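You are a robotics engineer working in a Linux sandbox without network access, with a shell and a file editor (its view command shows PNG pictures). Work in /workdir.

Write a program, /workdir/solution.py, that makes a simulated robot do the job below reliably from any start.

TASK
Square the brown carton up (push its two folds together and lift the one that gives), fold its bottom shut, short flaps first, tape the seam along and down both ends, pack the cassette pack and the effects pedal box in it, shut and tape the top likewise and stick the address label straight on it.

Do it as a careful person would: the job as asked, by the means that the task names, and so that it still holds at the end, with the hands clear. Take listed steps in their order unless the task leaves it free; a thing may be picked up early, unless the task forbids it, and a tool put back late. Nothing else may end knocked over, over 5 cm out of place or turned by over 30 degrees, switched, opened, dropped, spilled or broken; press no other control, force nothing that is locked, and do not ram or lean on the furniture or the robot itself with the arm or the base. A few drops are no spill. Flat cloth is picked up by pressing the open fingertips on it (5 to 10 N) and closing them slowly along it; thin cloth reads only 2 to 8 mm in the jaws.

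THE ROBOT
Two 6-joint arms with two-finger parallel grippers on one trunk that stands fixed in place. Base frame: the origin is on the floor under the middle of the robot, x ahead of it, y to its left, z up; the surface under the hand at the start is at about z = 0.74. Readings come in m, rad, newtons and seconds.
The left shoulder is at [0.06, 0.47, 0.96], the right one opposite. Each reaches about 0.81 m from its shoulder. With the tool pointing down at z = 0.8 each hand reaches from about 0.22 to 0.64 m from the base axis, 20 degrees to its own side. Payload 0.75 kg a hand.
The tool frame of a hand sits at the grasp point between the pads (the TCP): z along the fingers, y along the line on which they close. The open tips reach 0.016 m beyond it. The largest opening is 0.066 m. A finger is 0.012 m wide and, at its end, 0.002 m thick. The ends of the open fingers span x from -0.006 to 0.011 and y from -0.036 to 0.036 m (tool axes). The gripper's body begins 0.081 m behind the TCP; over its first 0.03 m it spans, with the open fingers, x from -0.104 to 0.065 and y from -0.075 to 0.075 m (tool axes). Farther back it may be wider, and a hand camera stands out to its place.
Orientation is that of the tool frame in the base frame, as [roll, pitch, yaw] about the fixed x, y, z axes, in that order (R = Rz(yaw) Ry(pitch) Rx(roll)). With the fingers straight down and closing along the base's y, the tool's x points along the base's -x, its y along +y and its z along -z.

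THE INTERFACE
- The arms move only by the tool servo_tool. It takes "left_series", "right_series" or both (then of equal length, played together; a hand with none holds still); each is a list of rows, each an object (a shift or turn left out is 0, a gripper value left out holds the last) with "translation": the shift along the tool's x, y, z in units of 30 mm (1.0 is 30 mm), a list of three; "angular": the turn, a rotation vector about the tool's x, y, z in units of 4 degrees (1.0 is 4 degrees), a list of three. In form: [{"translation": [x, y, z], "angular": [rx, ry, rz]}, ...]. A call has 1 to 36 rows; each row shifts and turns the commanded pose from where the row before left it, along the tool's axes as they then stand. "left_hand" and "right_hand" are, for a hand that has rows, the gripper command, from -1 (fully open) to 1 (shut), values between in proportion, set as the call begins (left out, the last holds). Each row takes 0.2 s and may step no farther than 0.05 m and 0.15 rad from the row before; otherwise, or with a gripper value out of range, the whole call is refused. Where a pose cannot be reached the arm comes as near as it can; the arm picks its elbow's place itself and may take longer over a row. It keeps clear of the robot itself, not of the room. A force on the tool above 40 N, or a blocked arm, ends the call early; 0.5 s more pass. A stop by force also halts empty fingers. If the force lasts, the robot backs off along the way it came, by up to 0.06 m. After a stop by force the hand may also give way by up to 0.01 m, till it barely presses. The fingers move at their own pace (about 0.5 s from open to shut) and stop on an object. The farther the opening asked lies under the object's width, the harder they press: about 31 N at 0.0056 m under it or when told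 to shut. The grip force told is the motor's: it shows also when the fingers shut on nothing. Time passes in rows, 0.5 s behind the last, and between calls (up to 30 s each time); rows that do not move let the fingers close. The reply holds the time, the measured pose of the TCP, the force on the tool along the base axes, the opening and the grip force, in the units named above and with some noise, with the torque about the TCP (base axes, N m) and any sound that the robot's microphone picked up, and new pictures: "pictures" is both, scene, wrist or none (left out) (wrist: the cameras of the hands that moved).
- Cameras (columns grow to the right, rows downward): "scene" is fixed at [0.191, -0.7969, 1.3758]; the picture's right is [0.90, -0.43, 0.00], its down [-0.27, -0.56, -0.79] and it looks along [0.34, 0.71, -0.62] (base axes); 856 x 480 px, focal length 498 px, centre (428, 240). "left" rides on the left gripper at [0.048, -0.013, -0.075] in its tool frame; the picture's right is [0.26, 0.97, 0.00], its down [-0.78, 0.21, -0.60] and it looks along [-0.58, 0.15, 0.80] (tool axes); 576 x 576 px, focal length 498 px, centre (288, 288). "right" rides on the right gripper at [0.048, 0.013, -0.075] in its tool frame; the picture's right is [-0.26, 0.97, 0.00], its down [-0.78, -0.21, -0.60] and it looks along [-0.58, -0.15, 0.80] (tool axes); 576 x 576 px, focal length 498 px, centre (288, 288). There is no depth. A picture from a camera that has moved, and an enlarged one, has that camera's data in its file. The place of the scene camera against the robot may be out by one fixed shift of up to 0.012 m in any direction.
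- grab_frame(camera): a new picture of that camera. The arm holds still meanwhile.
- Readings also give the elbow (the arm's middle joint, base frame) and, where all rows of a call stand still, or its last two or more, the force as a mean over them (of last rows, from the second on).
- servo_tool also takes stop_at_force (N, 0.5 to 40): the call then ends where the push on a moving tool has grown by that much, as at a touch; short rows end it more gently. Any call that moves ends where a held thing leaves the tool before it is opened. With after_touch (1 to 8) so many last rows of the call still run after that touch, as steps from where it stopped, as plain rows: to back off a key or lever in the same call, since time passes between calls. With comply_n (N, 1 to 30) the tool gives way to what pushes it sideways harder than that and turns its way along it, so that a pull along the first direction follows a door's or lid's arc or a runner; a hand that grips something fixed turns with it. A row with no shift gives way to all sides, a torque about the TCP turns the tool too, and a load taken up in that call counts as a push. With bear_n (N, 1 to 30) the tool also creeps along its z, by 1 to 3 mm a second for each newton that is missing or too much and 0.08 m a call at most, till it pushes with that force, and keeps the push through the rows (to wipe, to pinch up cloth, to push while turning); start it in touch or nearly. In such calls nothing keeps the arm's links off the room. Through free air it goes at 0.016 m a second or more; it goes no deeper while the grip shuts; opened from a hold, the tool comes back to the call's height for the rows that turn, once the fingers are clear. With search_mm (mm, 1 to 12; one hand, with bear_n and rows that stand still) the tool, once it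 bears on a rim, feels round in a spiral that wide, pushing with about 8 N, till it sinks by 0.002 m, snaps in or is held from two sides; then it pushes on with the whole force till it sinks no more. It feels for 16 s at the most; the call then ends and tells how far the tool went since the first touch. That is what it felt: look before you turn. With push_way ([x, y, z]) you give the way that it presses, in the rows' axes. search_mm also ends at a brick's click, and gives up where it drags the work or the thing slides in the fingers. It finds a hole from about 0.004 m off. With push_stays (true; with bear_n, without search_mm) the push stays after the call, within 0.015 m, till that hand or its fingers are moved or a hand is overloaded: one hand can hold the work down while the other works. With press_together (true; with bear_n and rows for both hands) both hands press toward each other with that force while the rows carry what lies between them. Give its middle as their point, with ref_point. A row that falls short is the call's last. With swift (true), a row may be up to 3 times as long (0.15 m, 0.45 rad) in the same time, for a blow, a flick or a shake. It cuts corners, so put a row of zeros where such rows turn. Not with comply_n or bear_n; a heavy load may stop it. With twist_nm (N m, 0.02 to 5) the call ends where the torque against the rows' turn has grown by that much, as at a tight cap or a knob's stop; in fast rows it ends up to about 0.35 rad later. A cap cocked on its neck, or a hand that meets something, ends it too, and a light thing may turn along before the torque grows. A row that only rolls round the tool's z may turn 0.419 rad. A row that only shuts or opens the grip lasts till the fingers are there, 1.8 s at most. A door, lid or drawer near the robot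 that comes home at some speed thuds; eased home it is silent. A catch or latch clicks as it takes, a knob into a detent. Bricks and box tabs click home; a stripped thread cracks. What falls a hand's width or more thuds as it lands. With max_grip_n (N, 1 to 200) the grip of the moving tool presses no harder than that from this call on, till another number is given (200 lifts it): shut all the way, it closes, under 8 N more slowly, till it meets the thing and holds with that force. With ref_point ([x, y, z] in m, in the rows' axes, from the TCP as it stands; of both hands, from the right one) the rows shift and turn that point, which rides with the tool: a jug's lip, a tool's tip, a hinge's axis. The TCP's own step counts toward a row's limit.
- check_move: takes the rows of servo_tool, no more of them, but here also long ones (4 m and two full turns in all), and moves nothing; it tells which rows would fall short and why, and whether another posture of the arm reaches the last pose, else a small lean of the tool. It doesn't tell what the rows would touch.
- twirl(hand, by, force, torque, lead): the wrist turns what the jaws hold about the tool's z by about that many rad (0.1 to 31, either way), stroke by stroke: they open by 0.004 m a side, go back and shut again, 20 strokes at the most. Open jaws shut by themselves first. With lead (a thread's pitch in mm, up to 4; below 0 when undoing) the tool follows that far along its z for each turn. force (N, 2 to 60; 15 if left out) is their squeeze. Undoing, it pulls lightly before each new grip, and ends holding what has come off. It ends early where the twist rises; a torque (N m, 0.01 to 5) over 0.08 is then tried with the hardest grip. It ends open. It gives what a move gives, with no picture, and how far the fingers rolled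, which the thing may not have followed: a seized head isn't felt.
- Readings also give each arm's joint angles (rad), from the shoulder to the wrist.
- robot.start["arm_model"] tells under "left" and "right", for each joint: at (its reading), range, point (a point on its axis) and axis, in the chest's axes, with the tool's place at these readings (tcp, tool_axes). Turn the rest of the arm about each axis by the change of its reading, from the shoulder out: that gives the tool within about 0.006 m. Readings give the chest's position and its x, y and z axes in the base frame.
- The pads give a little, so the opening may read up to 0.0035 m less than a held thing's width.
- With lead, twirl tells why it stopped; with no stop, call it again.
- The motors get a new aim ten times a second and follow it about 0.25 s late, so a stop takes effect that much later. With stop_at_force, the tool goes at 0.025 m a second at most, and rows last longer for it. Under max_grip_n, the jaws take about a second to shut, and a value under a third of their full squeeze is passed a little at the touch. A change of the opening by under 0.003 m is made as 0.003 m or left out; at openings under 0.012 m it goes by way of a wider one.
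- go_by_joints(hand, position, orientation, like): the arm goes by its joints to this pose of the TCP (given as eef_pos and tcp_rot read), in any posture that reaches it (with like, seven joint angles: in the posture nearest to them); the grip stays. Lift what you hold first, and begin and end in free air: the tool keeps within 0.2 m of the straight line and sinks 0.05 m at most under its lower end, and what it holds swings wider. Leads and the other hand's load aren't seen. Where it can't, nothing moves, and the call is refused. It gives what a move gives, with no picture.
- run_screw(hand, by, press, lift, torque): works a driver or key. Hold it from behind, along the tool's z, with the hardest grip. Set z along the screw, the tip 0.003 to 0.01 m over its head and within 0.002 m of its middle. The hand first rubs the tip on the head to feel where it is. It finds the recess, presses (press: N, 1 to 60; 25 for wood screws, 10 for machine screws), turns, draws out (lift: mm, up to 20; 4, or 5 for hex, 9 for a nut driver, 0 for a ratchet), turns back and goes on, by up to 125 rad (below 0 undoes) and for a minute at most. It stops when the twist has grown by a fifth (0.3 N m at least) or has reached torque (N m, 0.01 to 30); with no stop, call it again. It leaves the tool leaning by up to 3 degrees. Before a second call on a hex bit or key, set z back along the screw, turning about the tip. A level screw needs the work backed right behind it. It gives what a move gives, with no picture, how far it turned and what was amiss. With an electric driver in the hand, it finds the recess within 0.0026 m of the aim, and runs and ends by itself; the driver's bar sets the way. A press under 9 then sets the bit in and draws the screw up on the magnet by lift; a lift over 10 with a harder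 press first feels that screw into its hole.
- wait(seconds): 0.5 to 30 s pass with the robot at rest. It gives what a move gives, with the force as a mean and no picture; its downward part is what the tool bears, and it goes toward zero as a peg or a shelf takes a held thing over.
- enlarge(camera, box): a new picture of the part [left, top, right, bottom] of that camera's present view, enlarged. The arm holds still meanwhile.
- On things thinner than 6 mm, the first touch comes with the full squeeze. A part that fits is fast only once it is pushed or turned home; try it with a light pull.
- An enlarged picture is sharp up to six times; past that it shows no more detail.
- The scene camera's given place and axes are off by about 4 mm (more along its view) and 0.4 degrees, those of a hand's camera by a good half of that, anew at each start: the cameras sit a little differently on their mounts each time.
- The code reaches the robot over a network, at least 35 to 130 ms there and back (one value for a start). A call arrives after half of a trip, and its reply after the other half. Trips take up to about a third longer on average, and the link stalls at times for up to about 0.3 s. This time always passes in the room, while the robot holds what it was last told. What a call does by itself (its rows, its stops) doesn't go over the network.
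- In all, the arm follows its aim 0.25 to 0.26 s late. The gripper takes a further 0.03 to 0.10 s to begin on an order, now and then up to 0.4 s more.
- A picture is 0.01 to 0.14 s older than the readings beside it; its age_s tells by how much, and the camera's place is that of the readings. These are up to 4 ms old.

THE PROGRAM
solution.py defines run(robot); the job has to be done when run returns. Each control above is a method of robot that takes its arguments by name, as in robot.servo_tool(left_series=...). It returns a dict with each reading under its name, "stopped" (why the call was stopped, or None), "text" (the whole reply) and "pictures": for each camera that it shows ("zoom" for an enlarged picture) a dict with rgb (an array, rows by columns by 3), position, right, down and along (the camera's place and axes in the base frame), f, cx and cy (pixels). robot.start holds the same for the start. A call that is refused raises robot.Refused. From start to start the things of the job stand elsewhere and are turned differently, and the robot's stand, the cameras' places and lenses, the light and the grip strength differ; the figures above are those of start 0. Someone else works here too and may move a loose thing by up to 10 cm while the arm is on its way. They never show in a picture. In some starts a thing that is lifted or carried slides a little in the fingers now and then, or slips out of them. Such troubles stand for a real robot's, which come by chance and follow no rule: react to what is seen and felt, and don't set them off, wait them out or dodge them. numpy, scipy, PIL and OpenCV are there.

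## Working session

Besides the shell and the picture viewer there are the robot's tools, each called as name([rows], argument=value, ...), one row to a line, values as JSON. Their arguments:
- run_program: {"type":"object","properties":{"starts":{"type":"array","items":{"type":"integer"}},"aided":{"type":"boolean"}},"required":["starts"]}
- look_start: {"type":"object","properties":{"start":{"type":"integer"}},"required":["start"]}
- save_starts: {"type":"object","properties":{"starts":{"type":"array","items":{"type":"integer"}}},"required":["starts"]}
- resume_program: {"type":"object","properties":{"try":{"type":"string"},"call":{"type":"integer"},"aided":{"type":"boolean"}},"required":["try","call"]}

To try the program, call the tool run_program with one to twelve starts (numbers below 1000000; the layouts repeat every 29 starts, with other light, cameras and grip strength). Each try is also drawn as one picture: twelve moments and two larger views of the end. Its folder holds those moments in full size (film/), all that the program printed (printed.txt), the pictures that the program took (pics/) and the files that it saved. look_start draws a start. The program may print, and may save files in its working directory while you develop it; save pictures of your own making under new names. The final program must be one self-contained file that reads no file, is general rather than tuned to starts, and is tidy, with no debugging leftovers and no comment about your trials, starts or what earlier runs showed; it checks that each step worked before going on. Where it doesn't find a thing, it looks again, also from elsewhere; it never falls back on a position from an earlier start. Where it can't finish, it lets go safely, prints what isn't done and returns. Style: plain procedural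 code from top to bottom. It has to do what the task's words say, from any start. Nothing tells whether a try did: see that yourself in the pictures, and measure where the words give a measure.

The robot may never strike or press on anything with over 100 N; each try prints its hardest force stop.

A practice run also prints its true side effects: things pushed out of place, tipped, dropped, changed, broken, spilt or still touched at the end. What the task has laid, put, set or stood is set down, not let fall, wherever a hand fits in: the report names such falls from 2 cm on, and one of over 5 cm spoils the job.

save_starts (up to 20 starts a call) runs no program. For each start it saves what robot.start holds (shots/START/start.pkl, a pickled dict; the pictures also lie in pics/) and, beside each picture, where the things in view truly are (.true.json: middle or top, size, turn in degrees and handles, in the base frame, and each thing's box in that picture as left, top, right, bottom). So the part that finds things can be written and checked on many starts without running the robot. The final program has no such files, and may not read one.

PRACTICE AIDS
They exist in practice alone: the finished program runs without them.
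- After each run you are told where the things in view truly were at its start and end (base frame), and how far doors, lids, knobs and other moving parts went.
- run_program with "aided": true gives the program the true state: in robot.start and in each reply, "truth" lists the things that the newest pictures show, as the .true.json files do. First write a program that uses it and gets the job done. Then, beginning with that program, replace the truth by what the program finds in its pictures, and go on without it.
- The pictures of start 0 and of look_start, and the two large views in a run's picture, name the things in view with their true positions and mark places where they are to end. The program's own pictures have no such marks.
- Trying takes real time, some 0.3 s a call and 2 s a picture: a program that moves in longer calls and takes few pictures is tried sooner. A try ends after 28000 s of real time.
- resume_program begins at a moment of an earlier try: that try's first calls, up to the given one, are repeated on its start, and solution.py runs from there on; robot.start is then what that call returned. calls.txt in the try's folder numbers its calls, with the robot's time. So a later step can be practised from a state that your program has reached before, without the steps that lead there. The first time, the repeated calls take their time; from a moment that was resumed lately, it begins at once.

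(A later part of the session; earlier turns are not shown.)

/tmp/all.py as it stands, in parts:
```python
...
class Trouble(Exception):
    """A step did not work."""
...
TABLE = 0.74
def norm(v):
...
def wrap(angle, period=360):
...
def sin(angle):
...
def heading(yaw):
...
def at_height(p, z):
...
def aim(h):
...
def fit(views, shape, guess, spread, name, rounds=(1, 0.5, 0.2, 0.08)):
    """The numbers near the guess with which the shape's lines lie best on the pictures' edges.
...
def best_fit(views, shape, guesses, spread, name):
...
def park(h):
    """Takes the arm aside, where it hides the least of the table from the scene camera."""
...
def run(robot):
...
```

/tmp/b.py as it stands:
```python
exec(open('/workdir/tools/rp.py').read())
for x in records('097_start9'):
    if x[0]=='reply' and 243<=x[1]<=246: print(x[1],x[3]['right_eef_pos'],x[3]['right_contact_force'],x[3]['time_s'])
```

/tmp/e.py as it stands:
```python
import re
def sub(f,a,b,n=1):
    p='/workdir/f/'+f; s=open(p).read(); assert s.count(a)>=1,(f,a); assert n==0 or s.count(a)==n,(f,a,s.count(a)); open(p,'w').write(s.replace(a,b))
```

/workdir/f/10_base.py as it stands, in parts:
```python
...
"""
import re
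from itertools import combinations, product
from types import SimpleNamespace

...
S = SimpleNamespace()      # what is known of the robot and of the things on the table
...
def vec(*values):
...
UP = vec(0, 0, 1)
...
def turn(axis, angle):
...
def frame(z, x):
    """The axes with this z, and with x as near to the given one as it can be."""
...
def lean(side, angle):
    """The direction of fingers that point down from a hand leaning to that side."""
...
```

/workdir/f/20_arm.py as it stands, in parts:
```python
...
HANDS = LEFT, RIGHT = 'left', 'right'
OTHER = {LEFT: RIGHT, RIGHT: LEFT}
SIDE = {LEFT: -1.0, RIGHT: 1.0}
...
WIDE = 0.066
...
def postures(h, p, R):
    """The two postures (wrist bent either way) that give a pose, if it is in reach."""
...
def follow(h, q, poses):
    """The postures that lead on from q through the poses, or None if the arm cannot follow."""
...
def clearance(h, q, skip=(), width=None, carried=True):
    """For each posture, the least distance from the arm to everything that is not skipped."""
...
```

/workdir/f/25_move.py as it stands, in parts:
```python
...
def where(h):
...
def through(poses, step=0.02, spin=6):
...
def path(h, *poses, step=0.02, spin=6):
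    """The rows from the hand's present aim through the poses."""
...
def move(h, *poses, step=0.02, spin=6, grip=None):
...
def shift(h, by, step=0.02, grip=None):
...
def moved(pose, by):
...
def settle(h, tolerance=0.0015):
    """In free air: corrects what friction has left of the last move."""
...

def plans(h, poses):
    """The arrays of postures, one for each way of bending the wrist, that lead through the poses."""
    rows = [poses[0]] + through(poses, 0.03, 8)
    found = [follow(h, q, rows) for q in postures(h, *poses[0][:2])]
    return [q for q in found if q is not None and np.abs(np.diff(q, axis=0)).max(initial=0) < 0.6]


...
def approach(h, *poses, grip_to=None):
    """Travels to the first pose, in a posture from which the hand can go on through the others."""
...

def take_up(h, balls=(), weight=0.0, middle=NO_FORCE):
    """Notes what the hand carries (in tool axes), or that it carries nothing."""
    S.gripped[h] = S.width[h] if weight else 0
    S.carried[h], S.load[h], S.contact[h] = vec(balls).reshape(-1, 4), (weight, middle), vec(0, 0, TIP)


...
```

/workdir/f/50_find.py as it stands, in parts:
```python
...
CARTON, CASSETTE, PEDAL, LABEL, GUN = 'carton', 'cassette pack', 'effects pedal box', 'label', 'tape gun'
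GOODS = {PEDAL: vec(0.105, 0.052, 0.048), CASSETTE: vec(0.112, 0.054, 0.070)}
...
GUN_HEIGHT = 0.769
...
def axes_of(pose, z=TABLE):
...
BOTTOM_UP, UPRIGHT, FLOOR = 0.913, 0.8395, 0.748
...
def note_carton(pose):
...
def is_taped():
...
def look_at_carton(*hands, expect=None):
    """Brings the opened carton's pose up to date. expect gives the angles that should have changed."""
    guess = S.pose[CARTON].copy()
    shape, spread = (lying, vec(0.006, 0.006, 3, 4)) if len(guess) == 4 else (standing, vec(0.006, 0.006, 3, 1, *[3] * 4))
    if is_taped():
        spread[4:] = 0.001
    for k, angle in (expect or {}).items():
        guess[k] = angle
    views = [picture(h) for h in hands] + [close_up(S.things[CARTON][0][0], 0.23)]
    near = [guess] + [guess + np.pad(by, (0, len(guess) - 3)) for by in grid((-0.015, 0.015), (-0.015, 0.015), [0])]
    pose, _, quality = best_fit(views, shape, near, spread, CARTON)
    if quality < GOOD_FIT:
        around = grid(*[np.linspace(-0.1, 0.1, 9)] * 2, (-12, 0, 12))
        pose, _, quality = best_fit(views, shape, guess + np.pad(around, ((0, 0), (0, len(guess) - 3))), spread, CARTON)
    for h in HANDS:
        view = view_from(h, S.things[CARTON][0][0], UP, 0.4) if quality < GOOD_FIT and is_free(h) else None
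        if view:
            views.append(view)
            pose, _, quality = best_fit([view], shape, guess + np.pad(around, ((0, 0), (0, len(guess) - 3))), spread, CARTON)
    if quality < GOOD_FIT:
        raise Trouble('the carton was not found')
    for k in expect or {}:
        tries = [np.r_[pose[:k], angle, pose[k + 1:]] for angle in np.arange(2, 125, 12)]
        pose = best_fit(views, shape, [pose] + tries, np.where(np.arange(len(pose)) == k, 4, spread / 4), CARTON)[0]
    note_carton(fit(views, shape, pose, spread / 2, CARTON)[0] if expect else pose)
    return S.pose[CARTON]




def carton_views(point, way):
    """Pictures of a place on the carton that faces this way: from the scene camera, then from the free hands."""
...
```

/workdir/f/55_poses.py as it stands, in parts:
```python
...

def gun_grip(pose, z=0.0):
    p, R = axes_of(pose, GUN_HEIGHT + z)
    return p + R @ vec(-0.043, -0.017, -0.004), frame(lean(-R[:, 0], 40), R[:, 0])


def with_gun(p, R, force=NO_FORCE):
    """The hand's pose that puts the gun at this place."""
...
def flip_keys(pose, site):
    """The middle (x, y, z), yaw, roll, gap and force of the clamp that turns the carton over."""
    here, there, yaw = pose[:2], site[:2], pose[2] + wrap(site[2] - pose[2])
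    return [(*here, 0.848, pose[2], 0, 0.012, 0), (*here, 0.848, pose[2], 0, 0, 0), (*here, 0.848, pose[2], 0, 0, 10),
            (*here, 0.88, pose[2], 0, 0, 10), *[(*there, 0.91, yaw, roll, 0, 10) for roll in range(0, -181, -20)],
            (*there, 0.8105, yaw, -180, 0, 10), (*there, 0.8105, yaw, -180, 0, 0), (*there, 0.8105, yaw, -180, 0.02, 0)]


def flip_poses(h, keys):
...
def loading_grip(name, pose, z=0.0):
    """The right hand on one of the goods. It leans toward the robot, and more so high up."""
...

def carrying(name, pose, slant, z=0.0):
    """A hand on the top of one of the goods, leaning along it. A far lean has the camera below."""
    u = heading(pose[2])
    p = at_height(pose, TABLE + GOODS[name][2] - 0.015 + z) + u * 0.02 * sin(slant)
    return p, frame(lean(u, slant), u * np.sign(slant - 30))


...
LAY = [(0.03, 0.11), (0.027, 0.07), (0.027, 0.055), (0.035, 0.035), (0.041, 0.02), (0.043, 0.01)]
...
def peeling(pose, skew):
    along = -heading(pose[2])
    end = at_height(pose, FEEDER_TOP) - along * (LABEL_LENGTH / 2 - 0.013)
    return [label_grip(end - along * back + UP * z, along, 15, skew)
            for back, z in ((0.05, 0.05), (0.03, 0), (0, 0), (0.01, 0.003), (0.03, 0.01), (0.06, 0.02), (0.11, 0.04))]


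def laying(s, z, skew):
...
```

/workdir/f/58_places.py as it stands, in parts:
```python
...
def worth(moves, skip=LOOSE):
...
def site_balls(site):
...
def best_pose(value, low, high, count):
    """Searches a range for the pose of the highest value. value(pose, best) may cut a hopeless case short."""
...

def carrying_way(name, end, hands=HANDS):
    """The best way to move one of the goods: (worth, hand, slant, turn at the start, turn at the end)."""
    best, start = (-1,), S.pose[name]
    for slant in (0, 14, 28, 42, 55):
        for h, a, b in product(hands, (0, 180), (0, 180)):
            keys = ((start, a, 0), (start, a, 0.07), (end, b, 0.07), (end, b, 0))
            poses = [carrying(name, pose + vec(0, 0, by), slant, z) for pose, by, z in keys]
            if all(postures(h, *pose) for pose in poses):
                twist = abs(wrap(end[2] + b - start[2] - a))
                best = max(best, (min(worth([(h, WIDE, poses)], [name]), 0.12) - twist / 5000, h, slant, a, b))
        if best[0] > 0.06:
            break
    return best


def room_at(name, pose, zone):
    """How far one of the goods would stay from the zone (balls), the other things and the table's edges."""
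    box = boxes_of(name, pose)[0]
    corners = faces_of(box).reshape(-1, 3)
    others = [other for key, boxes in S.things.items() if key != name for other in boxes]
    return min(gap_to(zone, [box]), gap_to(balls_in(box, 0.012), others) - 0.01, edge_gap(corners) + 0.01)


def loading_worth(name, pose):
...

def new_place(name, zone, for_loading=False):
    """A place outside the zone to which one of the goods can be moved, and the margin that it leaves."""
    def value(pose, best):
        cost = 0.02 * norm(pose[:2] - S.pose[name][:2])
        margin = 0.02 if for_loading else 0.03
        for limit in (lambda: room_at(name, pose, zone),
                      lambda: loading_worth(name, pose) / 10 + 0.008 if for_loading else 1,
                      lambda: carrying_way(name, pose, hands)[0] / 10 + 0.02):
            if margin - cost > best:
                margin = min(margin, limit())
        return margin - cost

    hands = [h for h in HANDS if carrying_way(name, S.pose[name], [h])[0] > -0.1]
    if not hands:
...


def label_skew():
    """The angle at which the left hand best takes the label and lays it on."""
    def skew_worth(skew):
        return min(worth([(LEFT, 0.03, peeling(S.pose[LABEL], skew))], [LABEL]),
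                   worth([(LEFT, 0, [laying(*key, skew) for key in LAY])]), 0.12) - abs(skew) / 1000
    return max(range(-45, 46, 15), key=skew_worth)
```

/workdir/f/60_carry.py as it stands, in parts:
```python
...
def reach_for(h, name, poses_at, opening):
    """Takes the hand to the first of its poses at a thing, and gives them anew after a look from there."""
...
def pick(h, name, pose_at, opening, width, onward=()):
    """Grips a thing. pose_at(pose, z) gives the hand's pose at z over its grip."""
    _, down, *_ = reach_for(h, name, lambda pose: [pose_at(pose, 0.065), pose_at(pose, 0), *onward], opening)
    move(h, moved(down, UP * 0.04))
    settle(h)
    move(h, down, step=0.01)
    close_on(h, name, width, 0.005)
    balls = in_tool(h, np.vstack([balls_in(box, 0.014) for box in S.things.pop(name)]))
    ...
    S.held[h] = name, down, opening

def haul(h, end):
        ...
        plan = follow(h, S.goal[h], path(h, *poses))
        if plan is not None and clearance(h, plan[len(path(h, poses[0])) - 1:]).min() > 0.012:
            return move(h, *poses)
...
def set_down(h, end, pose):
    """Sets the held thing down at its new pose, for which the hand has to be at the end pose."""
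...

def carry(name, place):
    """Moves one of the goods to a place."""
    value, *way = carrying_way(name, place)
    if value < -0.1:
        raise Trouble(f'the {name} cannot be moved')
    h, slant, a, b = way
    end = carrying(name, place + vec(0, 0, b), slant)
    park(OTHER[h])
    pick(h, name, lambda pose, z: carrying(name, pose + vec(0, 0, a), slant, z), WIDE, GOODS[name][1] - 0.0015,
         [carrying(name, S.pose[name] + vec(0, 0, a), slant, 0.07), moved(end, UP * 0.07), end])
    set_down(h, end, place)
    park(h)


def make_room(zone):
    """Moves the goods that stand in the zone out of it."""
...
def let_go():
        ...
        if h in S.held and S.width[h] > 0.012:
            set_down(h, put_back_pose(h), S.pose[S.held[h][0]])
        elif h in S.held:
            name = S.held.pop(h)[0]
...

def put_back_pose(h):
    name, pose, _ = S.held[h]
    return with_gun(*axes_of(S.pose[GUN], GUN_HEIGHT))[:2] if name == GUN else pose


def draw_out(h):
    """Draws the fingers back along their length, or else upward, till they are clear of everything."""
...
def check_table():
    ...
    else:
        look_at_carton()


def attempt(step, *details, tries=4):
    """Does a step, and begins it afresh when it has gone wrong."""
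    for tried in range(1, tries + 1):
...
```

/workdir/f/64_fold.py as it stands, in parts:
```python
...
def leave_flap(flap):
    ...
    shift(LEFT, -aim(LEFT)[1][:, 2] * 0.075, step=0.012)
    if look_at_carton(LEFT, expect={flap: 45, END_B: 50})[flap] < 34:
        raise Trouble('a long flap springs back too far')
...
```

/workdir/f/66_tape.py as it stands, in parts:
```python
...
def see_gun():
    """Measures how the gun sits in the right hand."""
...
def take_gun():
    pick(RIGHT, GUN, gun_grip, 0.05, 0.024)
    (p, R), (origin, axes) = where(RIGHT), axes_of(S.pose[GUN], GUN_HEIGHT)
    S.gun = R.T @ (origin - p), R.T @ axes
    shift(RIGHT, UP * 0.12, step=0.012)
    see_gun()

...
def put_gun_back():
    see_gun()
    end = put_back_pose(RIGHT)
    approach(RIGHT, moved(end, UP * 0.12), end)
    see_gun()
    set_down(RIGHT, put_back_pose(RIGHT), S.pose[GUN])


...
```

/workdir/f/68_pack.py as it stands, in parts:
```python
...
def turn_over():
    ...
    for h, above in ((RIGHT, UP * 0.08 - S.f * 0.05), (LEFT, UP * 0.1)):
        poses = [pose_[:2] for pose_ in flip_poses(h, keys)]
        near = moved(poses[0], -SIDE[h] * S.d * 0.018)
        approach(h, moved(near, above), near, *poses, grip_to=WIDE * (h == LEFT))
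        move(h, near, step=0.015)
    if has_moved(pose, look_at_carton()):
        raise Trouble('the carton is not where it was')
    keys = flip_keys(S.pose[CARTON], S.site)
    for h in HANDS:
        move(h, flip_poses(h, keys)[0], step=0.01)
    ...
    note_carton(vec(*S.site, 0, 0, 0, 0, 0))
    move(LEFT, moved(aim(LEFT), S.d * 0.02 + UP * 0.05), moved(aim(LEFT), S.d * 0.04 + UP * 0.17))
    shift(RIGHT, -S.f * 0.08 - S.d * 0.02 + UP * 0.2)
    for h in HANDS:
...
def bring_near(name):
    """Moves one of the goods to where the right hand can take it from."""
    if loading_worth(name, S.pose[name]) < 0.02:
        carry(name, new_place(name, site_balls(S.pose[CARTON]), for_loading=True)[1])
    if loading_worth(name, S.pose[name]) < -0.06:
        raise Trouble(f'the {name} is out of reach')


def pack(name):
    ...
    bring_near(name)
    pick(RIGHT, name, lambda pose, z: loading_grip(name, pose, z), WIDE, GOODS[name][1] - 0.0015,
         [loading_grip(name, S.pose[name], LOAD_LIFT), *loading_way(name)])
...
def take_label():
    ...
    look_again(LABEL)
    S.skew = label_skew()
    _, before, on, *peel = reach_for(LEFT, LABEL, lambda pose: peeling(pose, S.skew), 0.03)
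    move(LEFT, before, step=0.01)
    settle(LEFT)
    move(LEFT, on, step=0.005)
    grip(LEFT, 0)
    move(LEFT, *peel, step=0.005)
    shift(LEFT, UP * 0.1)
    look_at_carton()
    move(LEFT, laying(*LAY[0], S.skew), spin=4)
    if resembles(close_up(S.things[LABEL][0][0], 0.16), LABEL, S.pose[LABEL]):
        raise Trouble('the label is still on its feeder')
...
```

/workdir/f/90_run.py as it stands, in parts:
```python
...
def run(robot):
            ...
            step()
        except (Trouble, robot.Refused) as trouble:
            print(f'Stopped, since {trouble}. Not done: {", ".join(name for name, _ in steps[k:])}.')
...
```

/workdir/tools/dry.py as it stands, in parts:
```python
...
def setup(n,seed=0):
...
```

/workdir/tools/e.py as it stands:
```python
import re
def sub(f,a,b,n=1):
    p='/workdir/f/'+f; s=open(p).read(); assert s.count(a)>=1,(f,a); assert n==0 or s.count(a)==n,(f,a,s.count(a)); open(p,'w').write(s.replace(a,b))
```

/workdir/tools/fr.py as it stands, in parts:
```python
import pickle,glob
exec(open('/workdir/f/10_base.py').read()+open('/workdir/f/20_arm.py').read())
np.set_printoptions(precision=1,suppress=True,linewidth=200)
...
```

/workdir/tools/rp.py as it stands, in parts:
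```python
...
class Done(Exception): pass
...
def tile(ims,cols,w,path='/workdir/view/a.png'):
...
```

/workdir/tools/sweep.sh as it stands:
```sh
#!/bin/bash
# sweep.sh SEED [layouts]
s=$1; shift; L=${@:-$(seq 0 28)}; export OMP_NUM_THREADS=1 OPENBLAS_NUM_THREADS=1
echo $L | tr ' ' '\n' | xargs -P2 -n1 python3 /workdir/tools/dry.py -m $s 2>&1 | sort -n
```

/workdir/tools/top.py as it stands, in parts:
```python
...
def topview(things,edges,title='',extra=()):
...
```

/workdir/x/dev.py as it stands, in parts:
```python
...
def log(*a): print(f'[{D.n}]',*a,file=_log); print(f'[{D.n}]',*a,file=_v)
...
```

```bash
cd /workdir && mkdir -p bak/03 && cp f/*.py bak/03/ && cat > /tmp/ed.py <<'EOF'
exec(open('/workdir/tools/e.py').read())
sub('10_base.py','import re\n','import re\nfrom functools import partial\n')
sub('50_find.py','''        tries = [np.r_[pose[:k], angle, pose[k + 1:]] for angle in np.arange(2, 125, 12)]
        pose = best_fit(views, shape, [pose] + tries, np.where(np.arange(len(pose)) == k, 4, spread / 4), CARTON)[0]
''','''        tries = [np.r_[pose[:k], angle, pose[k + 1:]] for angle in np.arange(2, 125, 12)]
        freed = np.where(np.arange(len(pose)) == k, 4, spread / 4)
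        expected, other = fit(views, shape, pose, freed, CARTON), best_fit(views, shape, tries, freed, CARTON)
        pose = other[0] if other[1] > expected[1] + 2 else expected[0]
''')
sub('50_find.py','''    return S.pose[CARTON]




''','''    return S.pose[CARTON]


''')
sub('64_fold.py','END_B: 50}','END_B: 87}')
sub('60_carry.py','''    else:
        look_at_carton()


def attempt''','''    else:
        look_at_carton(expect=None if is_taped() else dict(list(enumerate(S.pose[CARTON]))[4:]))


def attempt''')
sub('25_move.py','''    return [q for q in found if q is not None and np.abs(np.diff(q, axis=0)).max(initial=0) < 0.6]
''','''    return [q for q in found if is_smooth(q)]
''')
sub('25_move.py','''def plans(h, poses):''','''def is_smooth(plan):
    return plan is not None and np.abs(np.diff(plan, axis=0)).max(initial=0) < 0.6


def plans(h, poses):''')
sub('25_move.py','''def take_up(''','''def bring(h, *poses):
    """Like approach, but in a straight line where that can be done."""
    first = path(h, poses[0])
    plan = follow(h, S.goal[h], first + through(poses))
    if is_smooth(plan) and clearance(h, plan[:len(first)]).min() > 0.012:
        move(h, poses[0], spin=4)
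    else:
        approach(h, *poses)


def take_up(''')
sub('55_poses.py','''def gun_grip(pose, z=0.0):
    p, R = axes_of(pose, GUN_HEIGHT + z)
    return p + R @ vec(-0.043, -0.017, -0.004), frame(lean(-R[:, 0], 40), R[:, 0])
''','''def gun_grip(pose, z=0.0, back=0.0, cant=0.0):
    """The right hand on the gun's handle. Higher up, it may be drawn back by a share of the height."""
    p, R = axes_of(pose, GUN_HEIGHT + z)
    return (p + R @ vec(-0.043 - back * max(z - 0.03, 0), -0.017, -0.004),
            turn(R[:, 0], cant) @ frame(lean(-R[:, 0], 40), R[:, 0]))
''')
sub('58_places.py','''def label_skew():
    """The angle at which the left hand best takes the label and lays it on."""
    def skew_worth(skew):
        return min(worth([(LEFT, 0.03, peeling(S.pose[LABEL], skew))], [LABEL]),
                   worth([(LEFT, 0, [laying(*key, skew) for key in LAY])]), 0.12) - abs(skew) / 1000
    return max(range(-45, 46, 15), key=skew_worth)
''','''def best_gun_grip():
    """The variant of gun_grip that keeps the wrist farthest from its limits."""
    def grip_worth(pose_at):
        return min(worth([(RIGHT, 0.05, [pose_at(S.pose[GUN], z) for z in (0.12, 0.03, 0)])], [GUN]), 0.12)
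    return max((partial(gun_grip, back=back, cant=cant) for cant in (0, 3, -3, 6, -6) for back in (0, 0.8)), key=grip_worth)


def gun_return():
    """The right hand's pose for laying the gun down, and the gun's. It is turned a little if the wrist needs that."""
    def return_worth(option):
        return min(worth([(RIGHT, 0.05, [moved(option[0], UP * 0.11), option[0]])], []), 0.1)

    poses = [S.pose[GUN] + vec(0, 0, by) for by in (0, 6, -6, 12, -12, 18)]
    return max(((with_gun(*axes_of(pose, GUN_HEIGHT))[:2], pose) for pose in poses), key=return_worth)


def label_way(pose, skew):
    return [*peeling(pose, skew), *(laying(*key, skew) for key in LAY)]


def label_skew():
    """The angle at which the left hand best takes the label and lays it on."""
    def skew_worth(skew):
        way = label_way(S.pose[LABEL], skew)
        peel, lay = worth([(LEFT, 0.03, way[:-len(LAY)])], [LABEL]), worth([(LEFT, 0, way[-len(LAY):])])
        return min(peel, lay, 0.12) + 0.15 * bool(plans(LEFT, way)) - abs(skew) / 1000
    return max(np.arange(-45, 46, 7.5), key=skew_worth)
''')
sub('55_poses.py','''(0.06, 0.02), (0.11, 0.04))]''','''(0.06, 0.02), (0.11, 0.04),
                            (0.11, 0.14))]''')
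sub('68_pack.py','''    S.skew = label_skew()
    _, before, on, *peel = reach_for(LEFT, LABEL, lambda pose: peeling(pose, S.skew), 0.03)
    move(LEFT, before, step=0.01)''','''    S.skew = label_skew()
    way = label_way if plans(LEFT, label_way(S.pose[LABEL], S.skew)) else peeling
    reach_for(LEFT, LABEL, lambda pose: way(pose, S.skew), 0.03)
    _, before, on, *peel, lifted = peeling(S.pose[LABEL], S.skew)
    move(LEFT, before, step=0.01)''')
sub('68_pack.py','''    shift(LEFT, UP * 0.1)
    look_at_carton()
    move(LEFT, laying(*LAY[0], S.skew), spin=4)
''','''    move(LEFT, lifted)
    look_at_carton()
    bring(LEFT, *(laying(*key, S.skew) for key in LAY))
''')
sub('66_tape.py','''    pick(RIGHT, GUN, gun_grip, 0.05, 0.024)
''','''    pose_at = best_gun_grip()
    pick(RIGHT, GUN, pose_at, 0.05, 0.024, [pose_at(S.pose[GUN], z) for z in (0.03, 0.12)])
''')
sub('66_tape.py','''    shift(RIGHT, UP * 0.12, step=0.012)
''','''    move(RIGHT, pose_at(S.pose[GUN], 0.03), pose_at(S.pose[GUN], 0.12), step=0.012)
''')
sub('66_tape.py','''    end = put_back_pose(RIGHT)
    approach(RIGHT, moved(end, UP * 0.12), end)
    see_gun()
    set_down(RIGHT, put_back_pose(RIGHT), S.pose[GUN])
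''','''    end, _ = gun_return()
    approach(RIGHT, moved(end, UP * 0.11), end)
    see_gun()
    set_down(RIGHT, *gun_return())
''')
sub('60_carry.py','''    _, down, *_ = reach_for(h, name, lambda pose: [pose_at(pose, 0.065), pose_at(pose, 0), *onward], opening)
    move(h, moved(down, UP * 0.04))
    settle(h)
    move(h, down, step=0.01)
''','''    _, near, down, *_ = reach_for(h, name, lambda pose: [*(pose_at(pose, z) for z in (0.065, 0.035, 0)), *onward], opening)
    move(h, near)
    settle(h)
    move(h, down, step=0.01)
''')
sub('60_carry.py','''            set_down(h, put_back_pose(h), S.pose[S.held[h][0]])
''','''            name, pose, _ = S.held[h]
            set_down(h, *(gun_return() if name == GUN else (pose, S.pose[name])))
''')
sub('60_carry.py','''def put_back_pose(h):
    name, pose, _ = S.held[h]
    return with_gun(*axes_of(S.pose[GUN], GUN_HEIGHT))[:2] if name == GUN else pose


''','')
sub('60_carry.py','''        if plan is not None and clearance(h, plan[len''','''        if is_smooth(plan) and clearance(h, plan[len''')
EOF
python3 /tmp/ed.py && time tools/sweep.sh 0 0 7 8 18 19 22 28 1 3 10 20 21 17 15 16 12
```

```text
0 [  0.45  -0.15 124.  ] 30s effl casl effl casl | arm=-6@run_tape:l | 
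1 [  0.45  -0.15 124.  ] 48s casl effl effl casl | arm=-6@run_tape:l slack=3@set_down/set_down:l | 
3 [  0.45  -0.15 124.  ] 30s effl effl casl | arm=-6@run_tape:l | 
7 [  0.45  -0.15 124.  ] 27s effl casl | arm=-6@run_tape:l | 
8 [  0.45  -0.15 124.  ] 28s effl effl casl | arm=-6@run_tape:l | 
10 [  0.45  -0.15 124.  ] 48s effl casr effl | arm=-6@run_tape:l | 
12 [  0.45  -0.15 124.  ] 22s effl casl | eff=-3@turn_over:l arm=-6@run_tape:l | 
15 [  0.45  -0.15 124.  ] 35s  | arm=-6@run_tape:l | the effects pedal box cannot be moved.['pack:2355', 'bring_near:2346', 'carry:1880']; Stopped, since the effects pedal box cannot be moved. Not done: packing the goods, shuttin['pack:2355', 'bring_near:2346', 'carry:1880']
16 [  0.42  -0.15 124.  ] 19s effl effl | arm=-6@run_tape:l | the cassette pack is out of reach.['pack:2355', 'bring_near:2346', 'new_place:1770']; Stopped, since the cassette pack is out of reach. Not done: packing the goods, shutting an['pack:2355', 'bring_near:2346', 'new_place:1770']
17 [  0.45  -0.15 124.  ] 26s effl casr effl | arm=-6@run_tape:l | 
18 [  0.45  -0.15 124.  ] 25s casl effl casl | arm=-6@run_tape:l | 
19 [  0.45  -0.15 124.  ] 28s effl effl casl | arm=-6@run_tape:l | 
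20 [  0.45  -0.15 124.  ] 24s casl effl casl | arm=-6@run_tape:l | 
21 [  0.45  -0.15 124.  ] 27s effl effl casl | arm=-6@run_tape:l | 
22 [  0.45  -0.15 124.  ] 24s effl effl casl | arm=-6@run_tape:l | 
28 [  0.45  -0.15 124.  ] 32s casr effl | eff=-5@turn_over:l arm=-6@run_tape:l | 
real	4m11.966s
user	7m55.501s
sys	0m2.156s
```

```bash
cd /workdir && cat > /tmp/g3.py <<'EOF'
exec(open('/workdir/tools/dry.py').read().split("if __name__")[0])
ims=[]
_bn=bring_near; _to=turn_over
def bring_near(name):
    ims.append(topview(S.things,(S.near_edge,S.left_edge),f'{n} {name[:3]}'))
    sys.stdout.write(f'{n} {name} {S.pose[name]} lw {loading_worth(name,S.pose[name]):.2f} '+str([carrying_way(name,S.pose[name],[h]) for h in HANDS])+'\n')
    pickle.dump({k:v for k,v in vars(S).items() if k!='robot'},open(f'/tmp/st{n}.pkl','wb'))
    try: return _bn(name)
    except Trouble as e: sys.stdout.write(str(e)+'\n'); raise Done()
def turn_over():
    ims.append(topview(S.things,(S.near_edge,S.left_edge),f'{n} flip')); _to()
for n in map(int,sys.argv[1:]):
    setup(n,0); ims.append(topview(S.things,(S.near_edge,S.left_edge),f'{n} start'))
    try: run(S.robot)
    except Done: pass
tile(ims,4,390,f'/workdir/view/t{sys.argv[1]}.png')
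EOF
export OMP_NUM_THREADS=1; (python3 /tmp/g3.py 15 12 &  python3 /tmp/g3.py 16 28; wait); python3 tools/mont.py view/a.png 1 1560 view/t15.png view/t16.png
```

```text
15 effects pedal box [ 0.573  0.079 13.   ] lw -1.00 [(np.float64(0.04251039361360776), 'left', 42, 180, 180), (-1,)]
the effects pedal box cannot be moved
12 effects pedal box [   0.334    0.178 -115.   ] lw -1.00 [(np.float64(0.12), 'left', 0, 180, 180), (np.float64(0.07192946567977229), 'right', 42, 0, 0)]
12 cassette pack [ 0.459  0.176 92.   ] lw -1.00 [(np.float64(0.12), 'left', 0, 180, 180), (-1,)]
16 effects pedal box [  0.38    0.123 -61.953] lw -1.00 [(np.float64(0.12), 'left', 0, 0, 0), (np.float64(-1.0), 'right', 55, 0, 0)]
16 cassette pack [   0.603    0.186 -106.   ] lw -1.00 [(np.float64(-1.0), 'left', 55, 180, 180), (-1,)]
the cassette pack is out of reach
28 effects pedal box [ 0.357  0.142 -9.   ] lw -1.00 [(np.float64(0.12), 'left', 0, 180, 180), (-1,)]
28 cassette pack [ 0.592 -0.443  4.1  ] lw 0.25 [(-1,), (np.float64(0.12), 'right', 0, 0, 0)]
```

View /workdir/view/a.png

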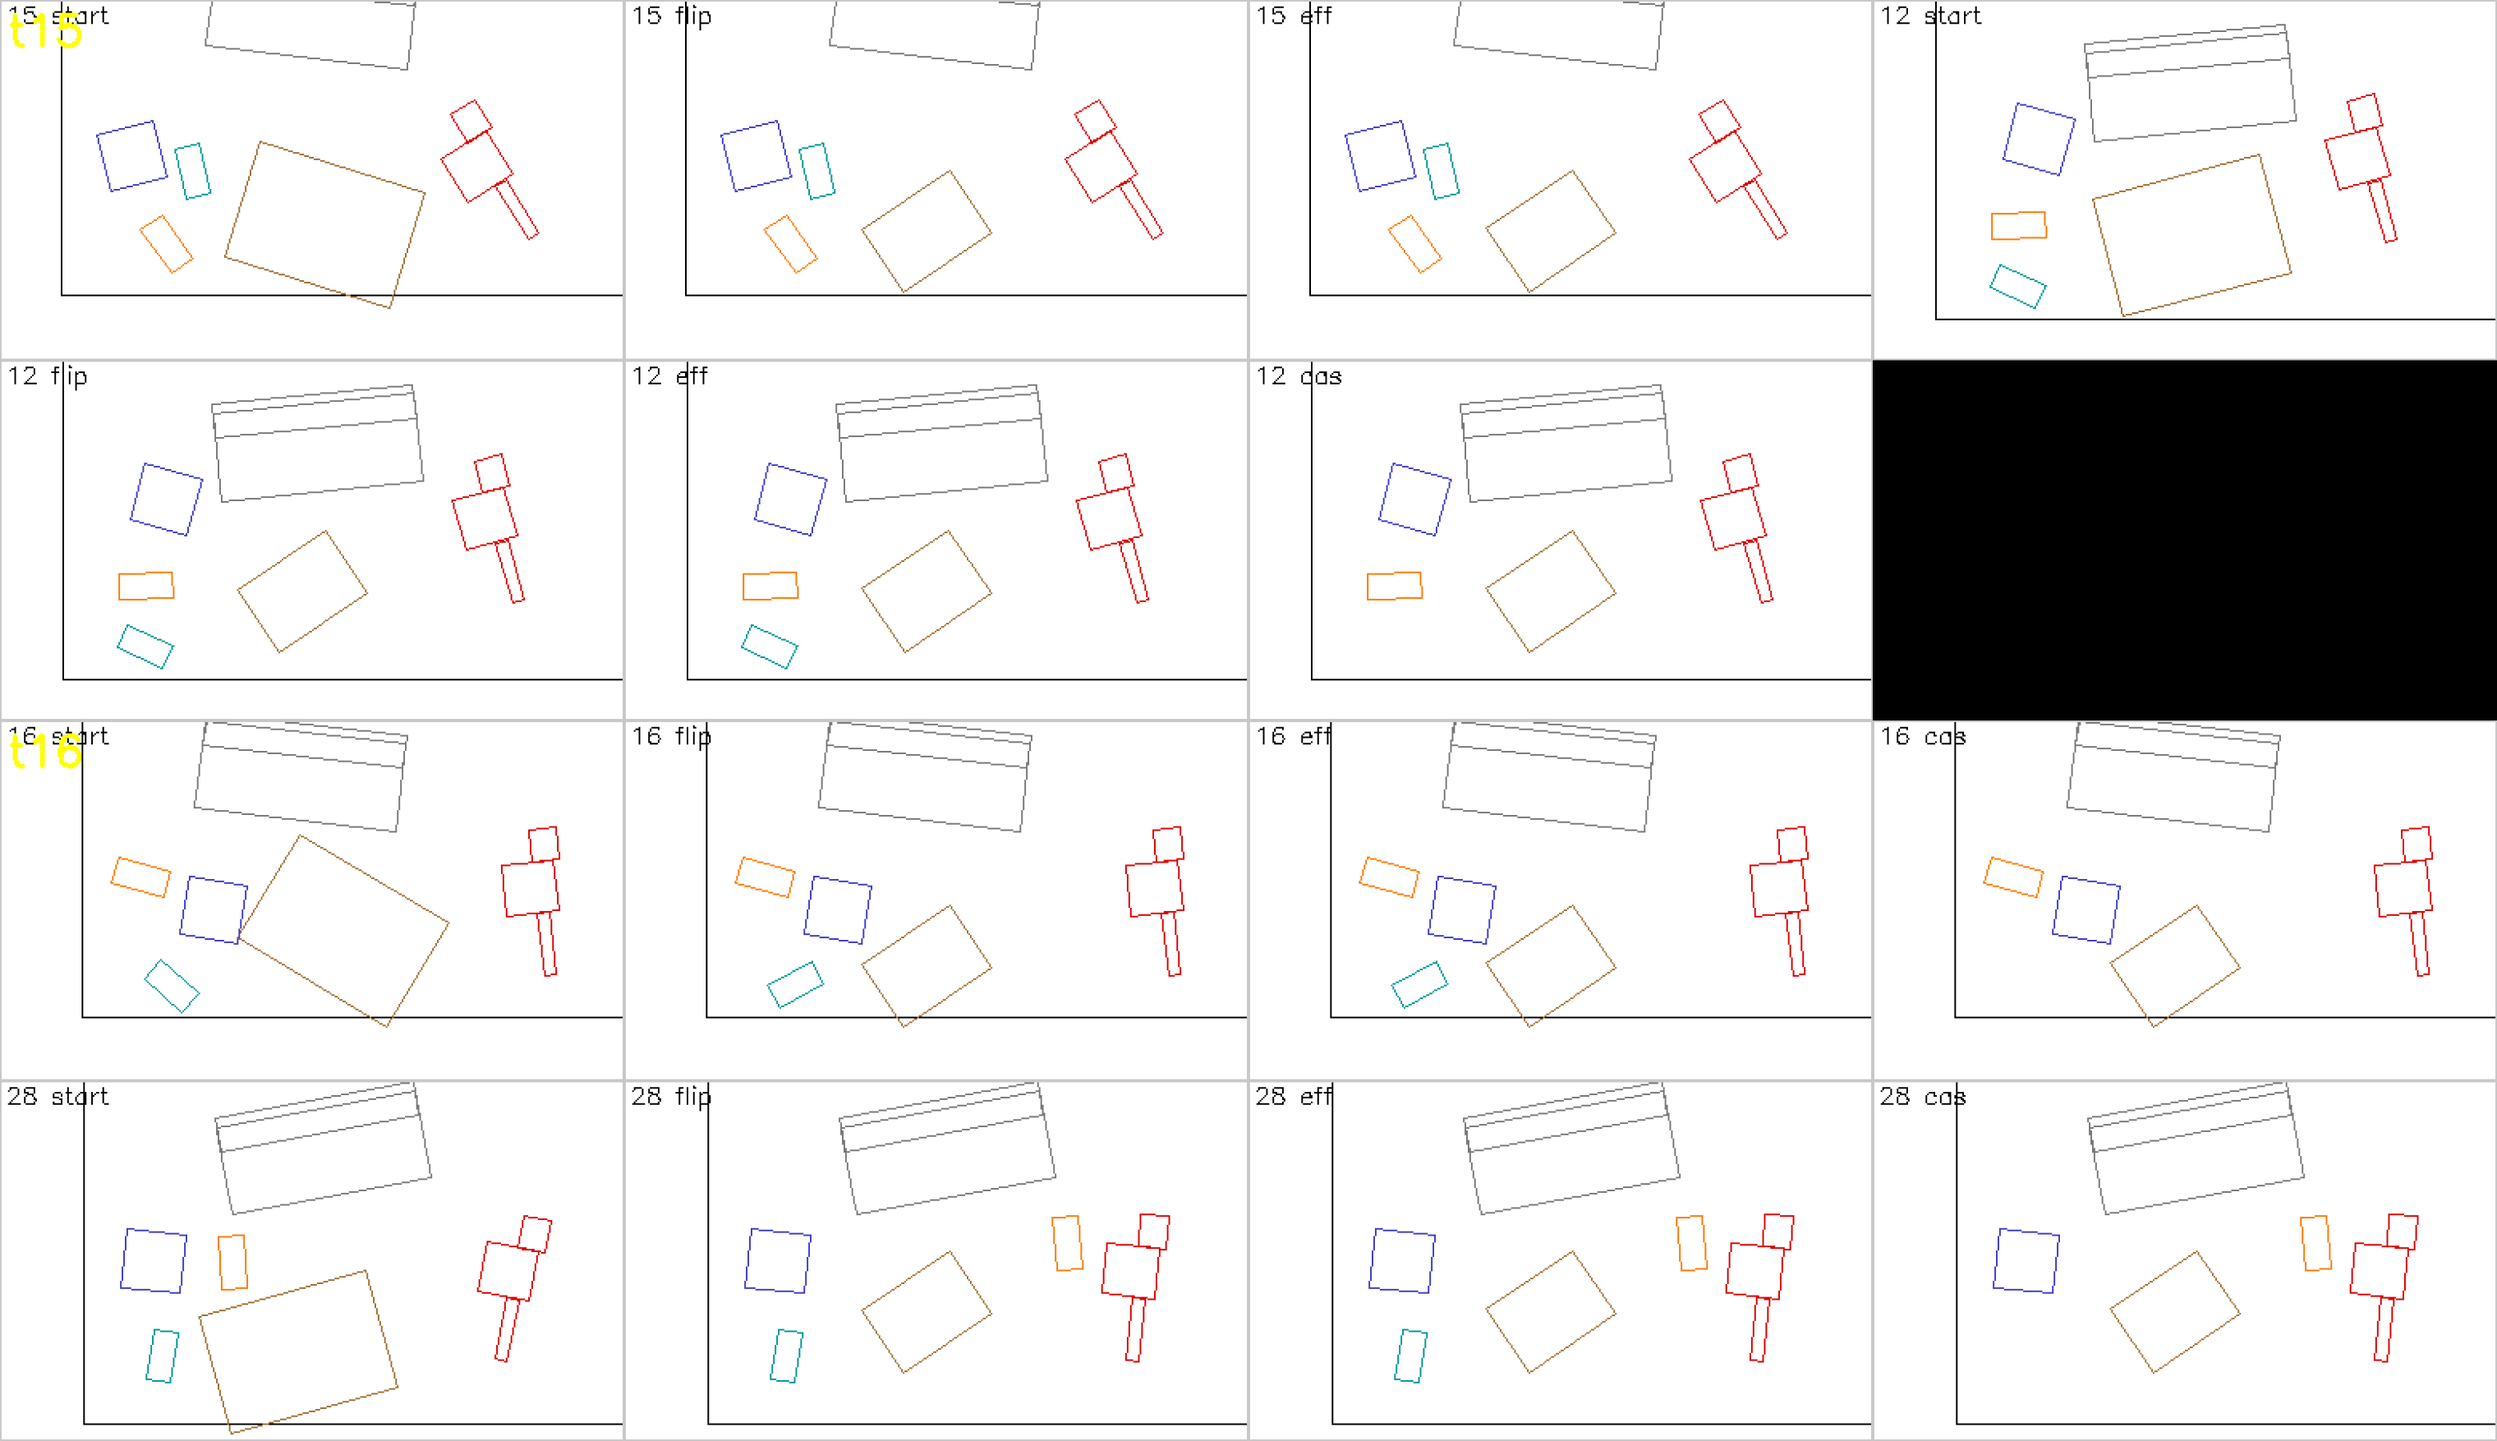

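```bash
cd /workdir && cat > /tmp/g4.py <<'EOF'
exec(open('/workdir/tools/dry.py').read().split("if __name__")[0])
setup(15,0); S.site=vec(0.45,-0.15,124); S.rim=UPRIGHT; note_carton(vec(*S.site,0,0,0,0,0))
name=PEDAL
for y in np.arange(0.16,-0.06,-0.03):
    row=[]
    for x in np.arange(0.3,0.63,0.04):
        ok=[yaw for yaw in range(-90,90,15) if loading_worth(name,vec(x,y,yaw))>0.02]
        ok2=[yaw for yaw in ok if room_at(name,vec(x,y,yaw),site_balls(S.site))>0.0]
        ok3=[yaw for yaw in ok2 if carrying_way(name,vec(x,y,yaw),[LEFT])[0]>-0.1]
        row.append(f'{x:.2f}:'+(f'{min(ok)}..{max(ok)}' if ok else '-')+f'/{len(ok2)}/{len(ok3)}')
    sys.stdout.write(f'{y:.2f} '+' '.join(f'{r:18s}' for r in row)+'\n')
EOF
python3 /tmp/g4.py
```

```text
0.16 0.30:-/0/0         0.34:-/0/0         0.38:-/0/0         0.42:-/0/0         0.46:-/0/0         0.50:-/0/0         0.54:-/0/0         0.58:-/0/0         0.62:-/0/0        
0.13 0.30:45..75/0/0    0.34:-/0/0         0.38:-/0/0         0.42:-/0/0         0.46:-/0/0         0.50:-/0/0         0.54:-/0/0         0.58:-/0/0         0.62:-/0/0        
0.10 0.30:-90..75/0/0   0.34:-/0/0         0.38:-/0/0         0.42:-/0/0         0.46:-/0/0         0.50:-/0/0         0.54:-/0/0         0.58:-/0/0         0.62:-/0/0        
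0.07 0.30:-90..75/0/0   0.34:30..45/0/0    0.38:-/0/0         0.42:-/0/0         0.46:-/0/0         0.50:-/0/0         0.54:-/0/0         0.58:-/0/0         0.62:-/0/0        
0.04 0.30:-90..75/0/0   0.34:-90..75/1/0   0.38:-/0/0         0.42:-/0/0         0.46:-/0/0         0.50:-/0/0         0.54:-/0/0         0.58:-/0/0         0.62:-/0/0        
0.01 0.30:-90..75/0/0   0.34:-15..15/0/0   0.38:-/0/0         0.42:-/0/0         0.46:-/0/0         0.50:-/0/0         0.54:-/0/0         0.58:-/0/0         0.62:-/0/0        
-0.02 0.30:-30..0/0/0    0.34:-/0/0         0.38:-/0/0         0.42:-/0/0         0.46:-/0/0         0.50:-/0/0         0.54:-/0/0         0.58:-/0/0         0.62:-/0/0        
-0.05 0.30:-/0/0         0.34:-/0/0         0.38:-/0/0         0.42:-/0/0         0.46:-/0/0         0.50:-/0/0         0.54:-/0/0         0.58:-/0/0         0.62:-/0/0        
```

```bash
cd /workdir && cat > /tmp/ed.py <<'EOF'
exec(open('/workdir/tools/e.py').read())
s=open('/workdir/f/58_places.py').read()
a=s.index('def carrying_way('); b=s.index('def room_at(')
s=s[:a]+'''def grips_on(name, pose, hands=HANDS):
    """The ways to take hold of one of the goods, best first: (worth, hand, turn, slant, cant)."""
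    leans, found = [*product((0, 14, 28, 42, 55), [0]), *product((0, 28), (8, -8, 15, -15))], []
    for (slant, cant), h, by in product(leans, hands, (0, 180)):
        poses = [carrying(name, pose, z, by, slant, cant) for z in (0, 0.07)]
        if all(postures(h, *each) for each in poses):
            value = min(worth([(h, WIDE, poses)], [name]), 0.12) - slant / 1000 - abs(cant) / 120
            found.append((value, h, by, slant, cant))
    return sorted((each for each in found if each[0] > -0.15), reverse=True)


def carrying_way(name, end, grips):
    """The best way to move one of the goods: (worth, hand, the hand's pose at the thing, its poses on the way)."""
    best, start = (-1,), S.pose[name]
    for (value, h, by, slant, cant), by_then in product(grips, (0, 180)):
        pose_at = partial(carrying, name, by=by, slant=slant, cant=cant)
        poses = [pose_at(start, 0), pose_at(start, 0.07), *(carrying(name, end, z, by_then, slant) for z in (0.07, 0))]
        twist = abs(wrap(end[2] + by_then - start[2] - by)) / 5000
        if value - twist > best[0] and all(postures(h, *pose) for pose in poses[2:]):
            value = min(value, worth([(h, WIDE, poses[2:])], [name]), worth([(h, WIDE, poses)], S.things)) - twist
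            best = max(best, (value, h, pose_at, poses), key=lambda found: found[0])
    return best


'''+s[b:]
a=s.index('def new_place('); b=s.index('def best_gun_grip(')
s=s[:a]+'''def handing_worth(name, pose):
    return max((value for value, *_ in grips_on(name, pose, [RIGHT])), default=-1)


def new_place(name, zone, use=None):
    """The margin that is left at the best place outside the zone for one of the goods, and that place.

    use(name, pose) gives the worth of a place for what the right hand is to do next.
    """
    def value(pose, best):
        cost = 0.02 * norm(pose[:2] - S.pose[name][:2])
        margin = 0.02 if use else 0.03
        for limit in (lambda: room_at(name, pose, zone),
                      lambda: use(name, pose) / 10 + 0.008 if use else 1,
                      lambda: carrying_way(name, pose, grips)[0] / 10 + 0.02):
            if margin - cost > best:
                margin = min(margin, limit())
        return margin - cost

    grips = grips_on(name, S.pose[name])
    if not grips:
        raise Trouble(f'the {name} is out of reach')
    low = -0.75 if any(h == RIGHT for _, h, *_ in grips) else -0.05
    return best_pose(value, (S.near_edge, low, -90), (0.62, 0.2 if use else S.left_edge, 90), 1200)


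'''+s[b:]
open('/workdir/f/58_places.py','w').write(s)
sub('55_poses.py','''def carrying(name, pose, slant, z=0.0):
    """A hand on the top of one of the goods, leaning along it. A far lean has the camera below."""
    u = heading(pose[2])
    p = at_height(pose, TABLE + GOODS[name][2] - 0.015 + z) + u * 0.02 * sin(slant)
    return p, frame(lean(u, slant), u * np.sign(slant - 30))
''','''def carrying(name, pose, z, by, slant, cant=0.0):
    """A hand on the top of one of the goods, leaning along it and across it. A far lean has the camera below."""
    u = heading(pose[2] + by)
    p = at_height(pose, TABLE + GOODS[name][2] - 0.015 + z) + u * 0.02 * sin(slant)
    return p, turn(u, cant) @ frame(lean(u, slant), u * np.sign(slant - 30))
''')
s=open('/workdir/f/60_carry.py').read()
a=s.index('def carry('); b=s.index('def make_room(')
s=s[:a]+'''def carry(name, place):
    """Moves one of the goods to a place."""
    value, *way = carrying_way(name, place, grips_on(name, S.pose[name]))
    if value < -0.2:
        raise Trouble(f'the {name} cannot be moved')
    h, pose_at, poses = way
    park(OTHER[h])
    pick(h, name, pose_at, WIDE, GOODS[name][1] - 0.0015, poses[1:])
    set_down(h, poses[-1], place)
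    park(h)


'''+s[b:]
open('/workdir/f/60_carry.py','w').write(s)
sub('68_pack.py','''    """Moves one of the goods to where the right hand can take it from."""
    if loading_worth(name, S.pose[name]) < 0.02:
        carry(name, new_place(name, site_balls(S.pose[CARTON]), for_loading=True)[1])
    if loading_worth(name, S.pose[name]) < -0.06:
        raise Trouble(f'the {name} is out of reach')
''','''    """Moves one of the goods, from hand to hand if need be, to where the right hand can load it from."""
    zone = site_balls(S.pose[CARTON])
    for need in (0.02, -0.03, -0.05, -0.06):
        if loading_worth(name, S.pose[name]) > need:
            return
        margin, place = new_place(name, zone, loading_worth)
        if margin < 0.003:
            margin, place = max((margin, place), new_place(name, zone, handing_worth), key=lambda found: found[0])
        if margin < -0.008:
            break
        carry(name, place)
    raise Trouble(f'the {name} cannot be brought near the carton')
''')
sub('68_pack.py','''    pick(RIGHT, name, lambda pose, z: loading_grip(name, pose, z), WIDE''','''    pick(RIGHT, name, partial(loading_grip, name), WIDE''')
sub('55_poses.py','''    return [(*here, 0.848, pose[2], 0, 0.012, 0), (*here, 0.848, pose[2], 0, 0, 0), (*here, 0.848, pose[2], 0, 0, 10),
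            (*here, 0.88, pose[2], 0, 0, 10), *[(*there, 0.91, yaw, roll, 0, 10) for roll in range(0, -181, -20)],
            (*there, 0.8105, yaw, -180, 0, 10), (*there, 0.8105, yaw, -180, 0, 0), (*there, 0.8105, yaw, -180, 0.02, 0)]
''','''    return [*((*here, 0.848, pose[2], 0, gap, force) for gap, force in ((0.03, 0), (0.012, 0), (0, 0), (0, 10))),
            (*here, 0.88, pose[2], 0, 0, 10), *((*there, 0.91, yaw, roll, 0, 10) for roll in range(0, -181, -20)),
            *((*there, 0.8105, yaw, -180, gap, force) for gap, force in ((0, 10), (0, 0), (0.02, 0)))]
''')
sub('68_pack.py','''        poses = [pose_[:2] for pose_ in flip_poses(h, keys)]
        near = moved(poses[0], -SIDE[h] * S.d * 0.018)
        approach(h, moved(near, above), near, *poses, grip_to=WIDE * (h == LEFT))
        move(h, near, step=0.015)
''','''        poses = [each[:2] for each in flip_poses(h, keys)]
        approach(h, moved(poses[0], above), *poses, grip_to=WIDE * (h == LEFT))
        move(h, poses[0], step=0.015)
''')
sub('68_pack.py','''    keys = flip_keys(S.pose[CARTON], S.site)
    for h in HANDS:''','''    keys = flip_keys(S.pose[CARTON], S.site)[1:]
    for h in HANDS:''')
sub('68_pack.py','''    move(LEFT, moved(aim(LEFT), S.d * 0.02 + UP * 0.05), moved(aim(LEFT), S.d * 0.04 + UP * 0.17))
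''','''    move(LEFT, moved(aim(LEFT), S.d * 0.005 + UP * 0.05), moved(aim(LEFT), S.d * 0.04 + UP * 0.17))
''')
EOF
python3 /tmp/ed.py && time tools/sweep.sh 0 15 16 12 28 1 10
```

```text
1 [  0.45  -0.15 124.  ] 51s casl effl effl casl | lab=-5@set_down/set_down:l arm=-6@run_tape:l slack=3@pick/pick:l | 
10 [  0.45  -0.15 124.  ] 42s effl casr effl | arm=-6@run_tape:l | 
12 [  0.45  -0.15 124.  ] 30s effl effl casl | arm=-6@run_tape:l | 
15 [  0.45  -0.15 124.  ] 17s effl casl | arm=-6@run_tape:l | 
16 [  0.42  -0.15 124.  ] 27s effl effl casl | arm=-6@run_tape:l | 
28 [  0.45  -0.15 124.  ] 37s effl casr effl | arm=-6@run_tape:l | 
real	1m48.230s
user	3m23.544s
sys	0m0.910s
```

```bash
cd /workdir && cat > /tmp/ed.py <<'EOF'
exec(open('/workdir/tools/e.py').read())
sub('90_run.py','except (Trouble, robot.Refused) as trouble:','except Exception as trouble:')
EOF
python3 /tmp/ed.py; cat >> x/hooks.py <<'EOF'
_gu=give_up
def give_up(): log('GAVE',traceback.format_exc()[-900:] if not isinstance(sys.exc_info()[1],Trouble) else ''); _gu()
_np=new_place
def new_place(name,zone,use=None): r=_np(name,zone,use); log('      place',name[:3],use and use.__name__,round(r[0]*1000),r[1]); return r
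_ls=label_skew
def label_skew(): r=_ls(); log('      skew',r); return r
EOF
./b.py
```

```text
(no output)
```

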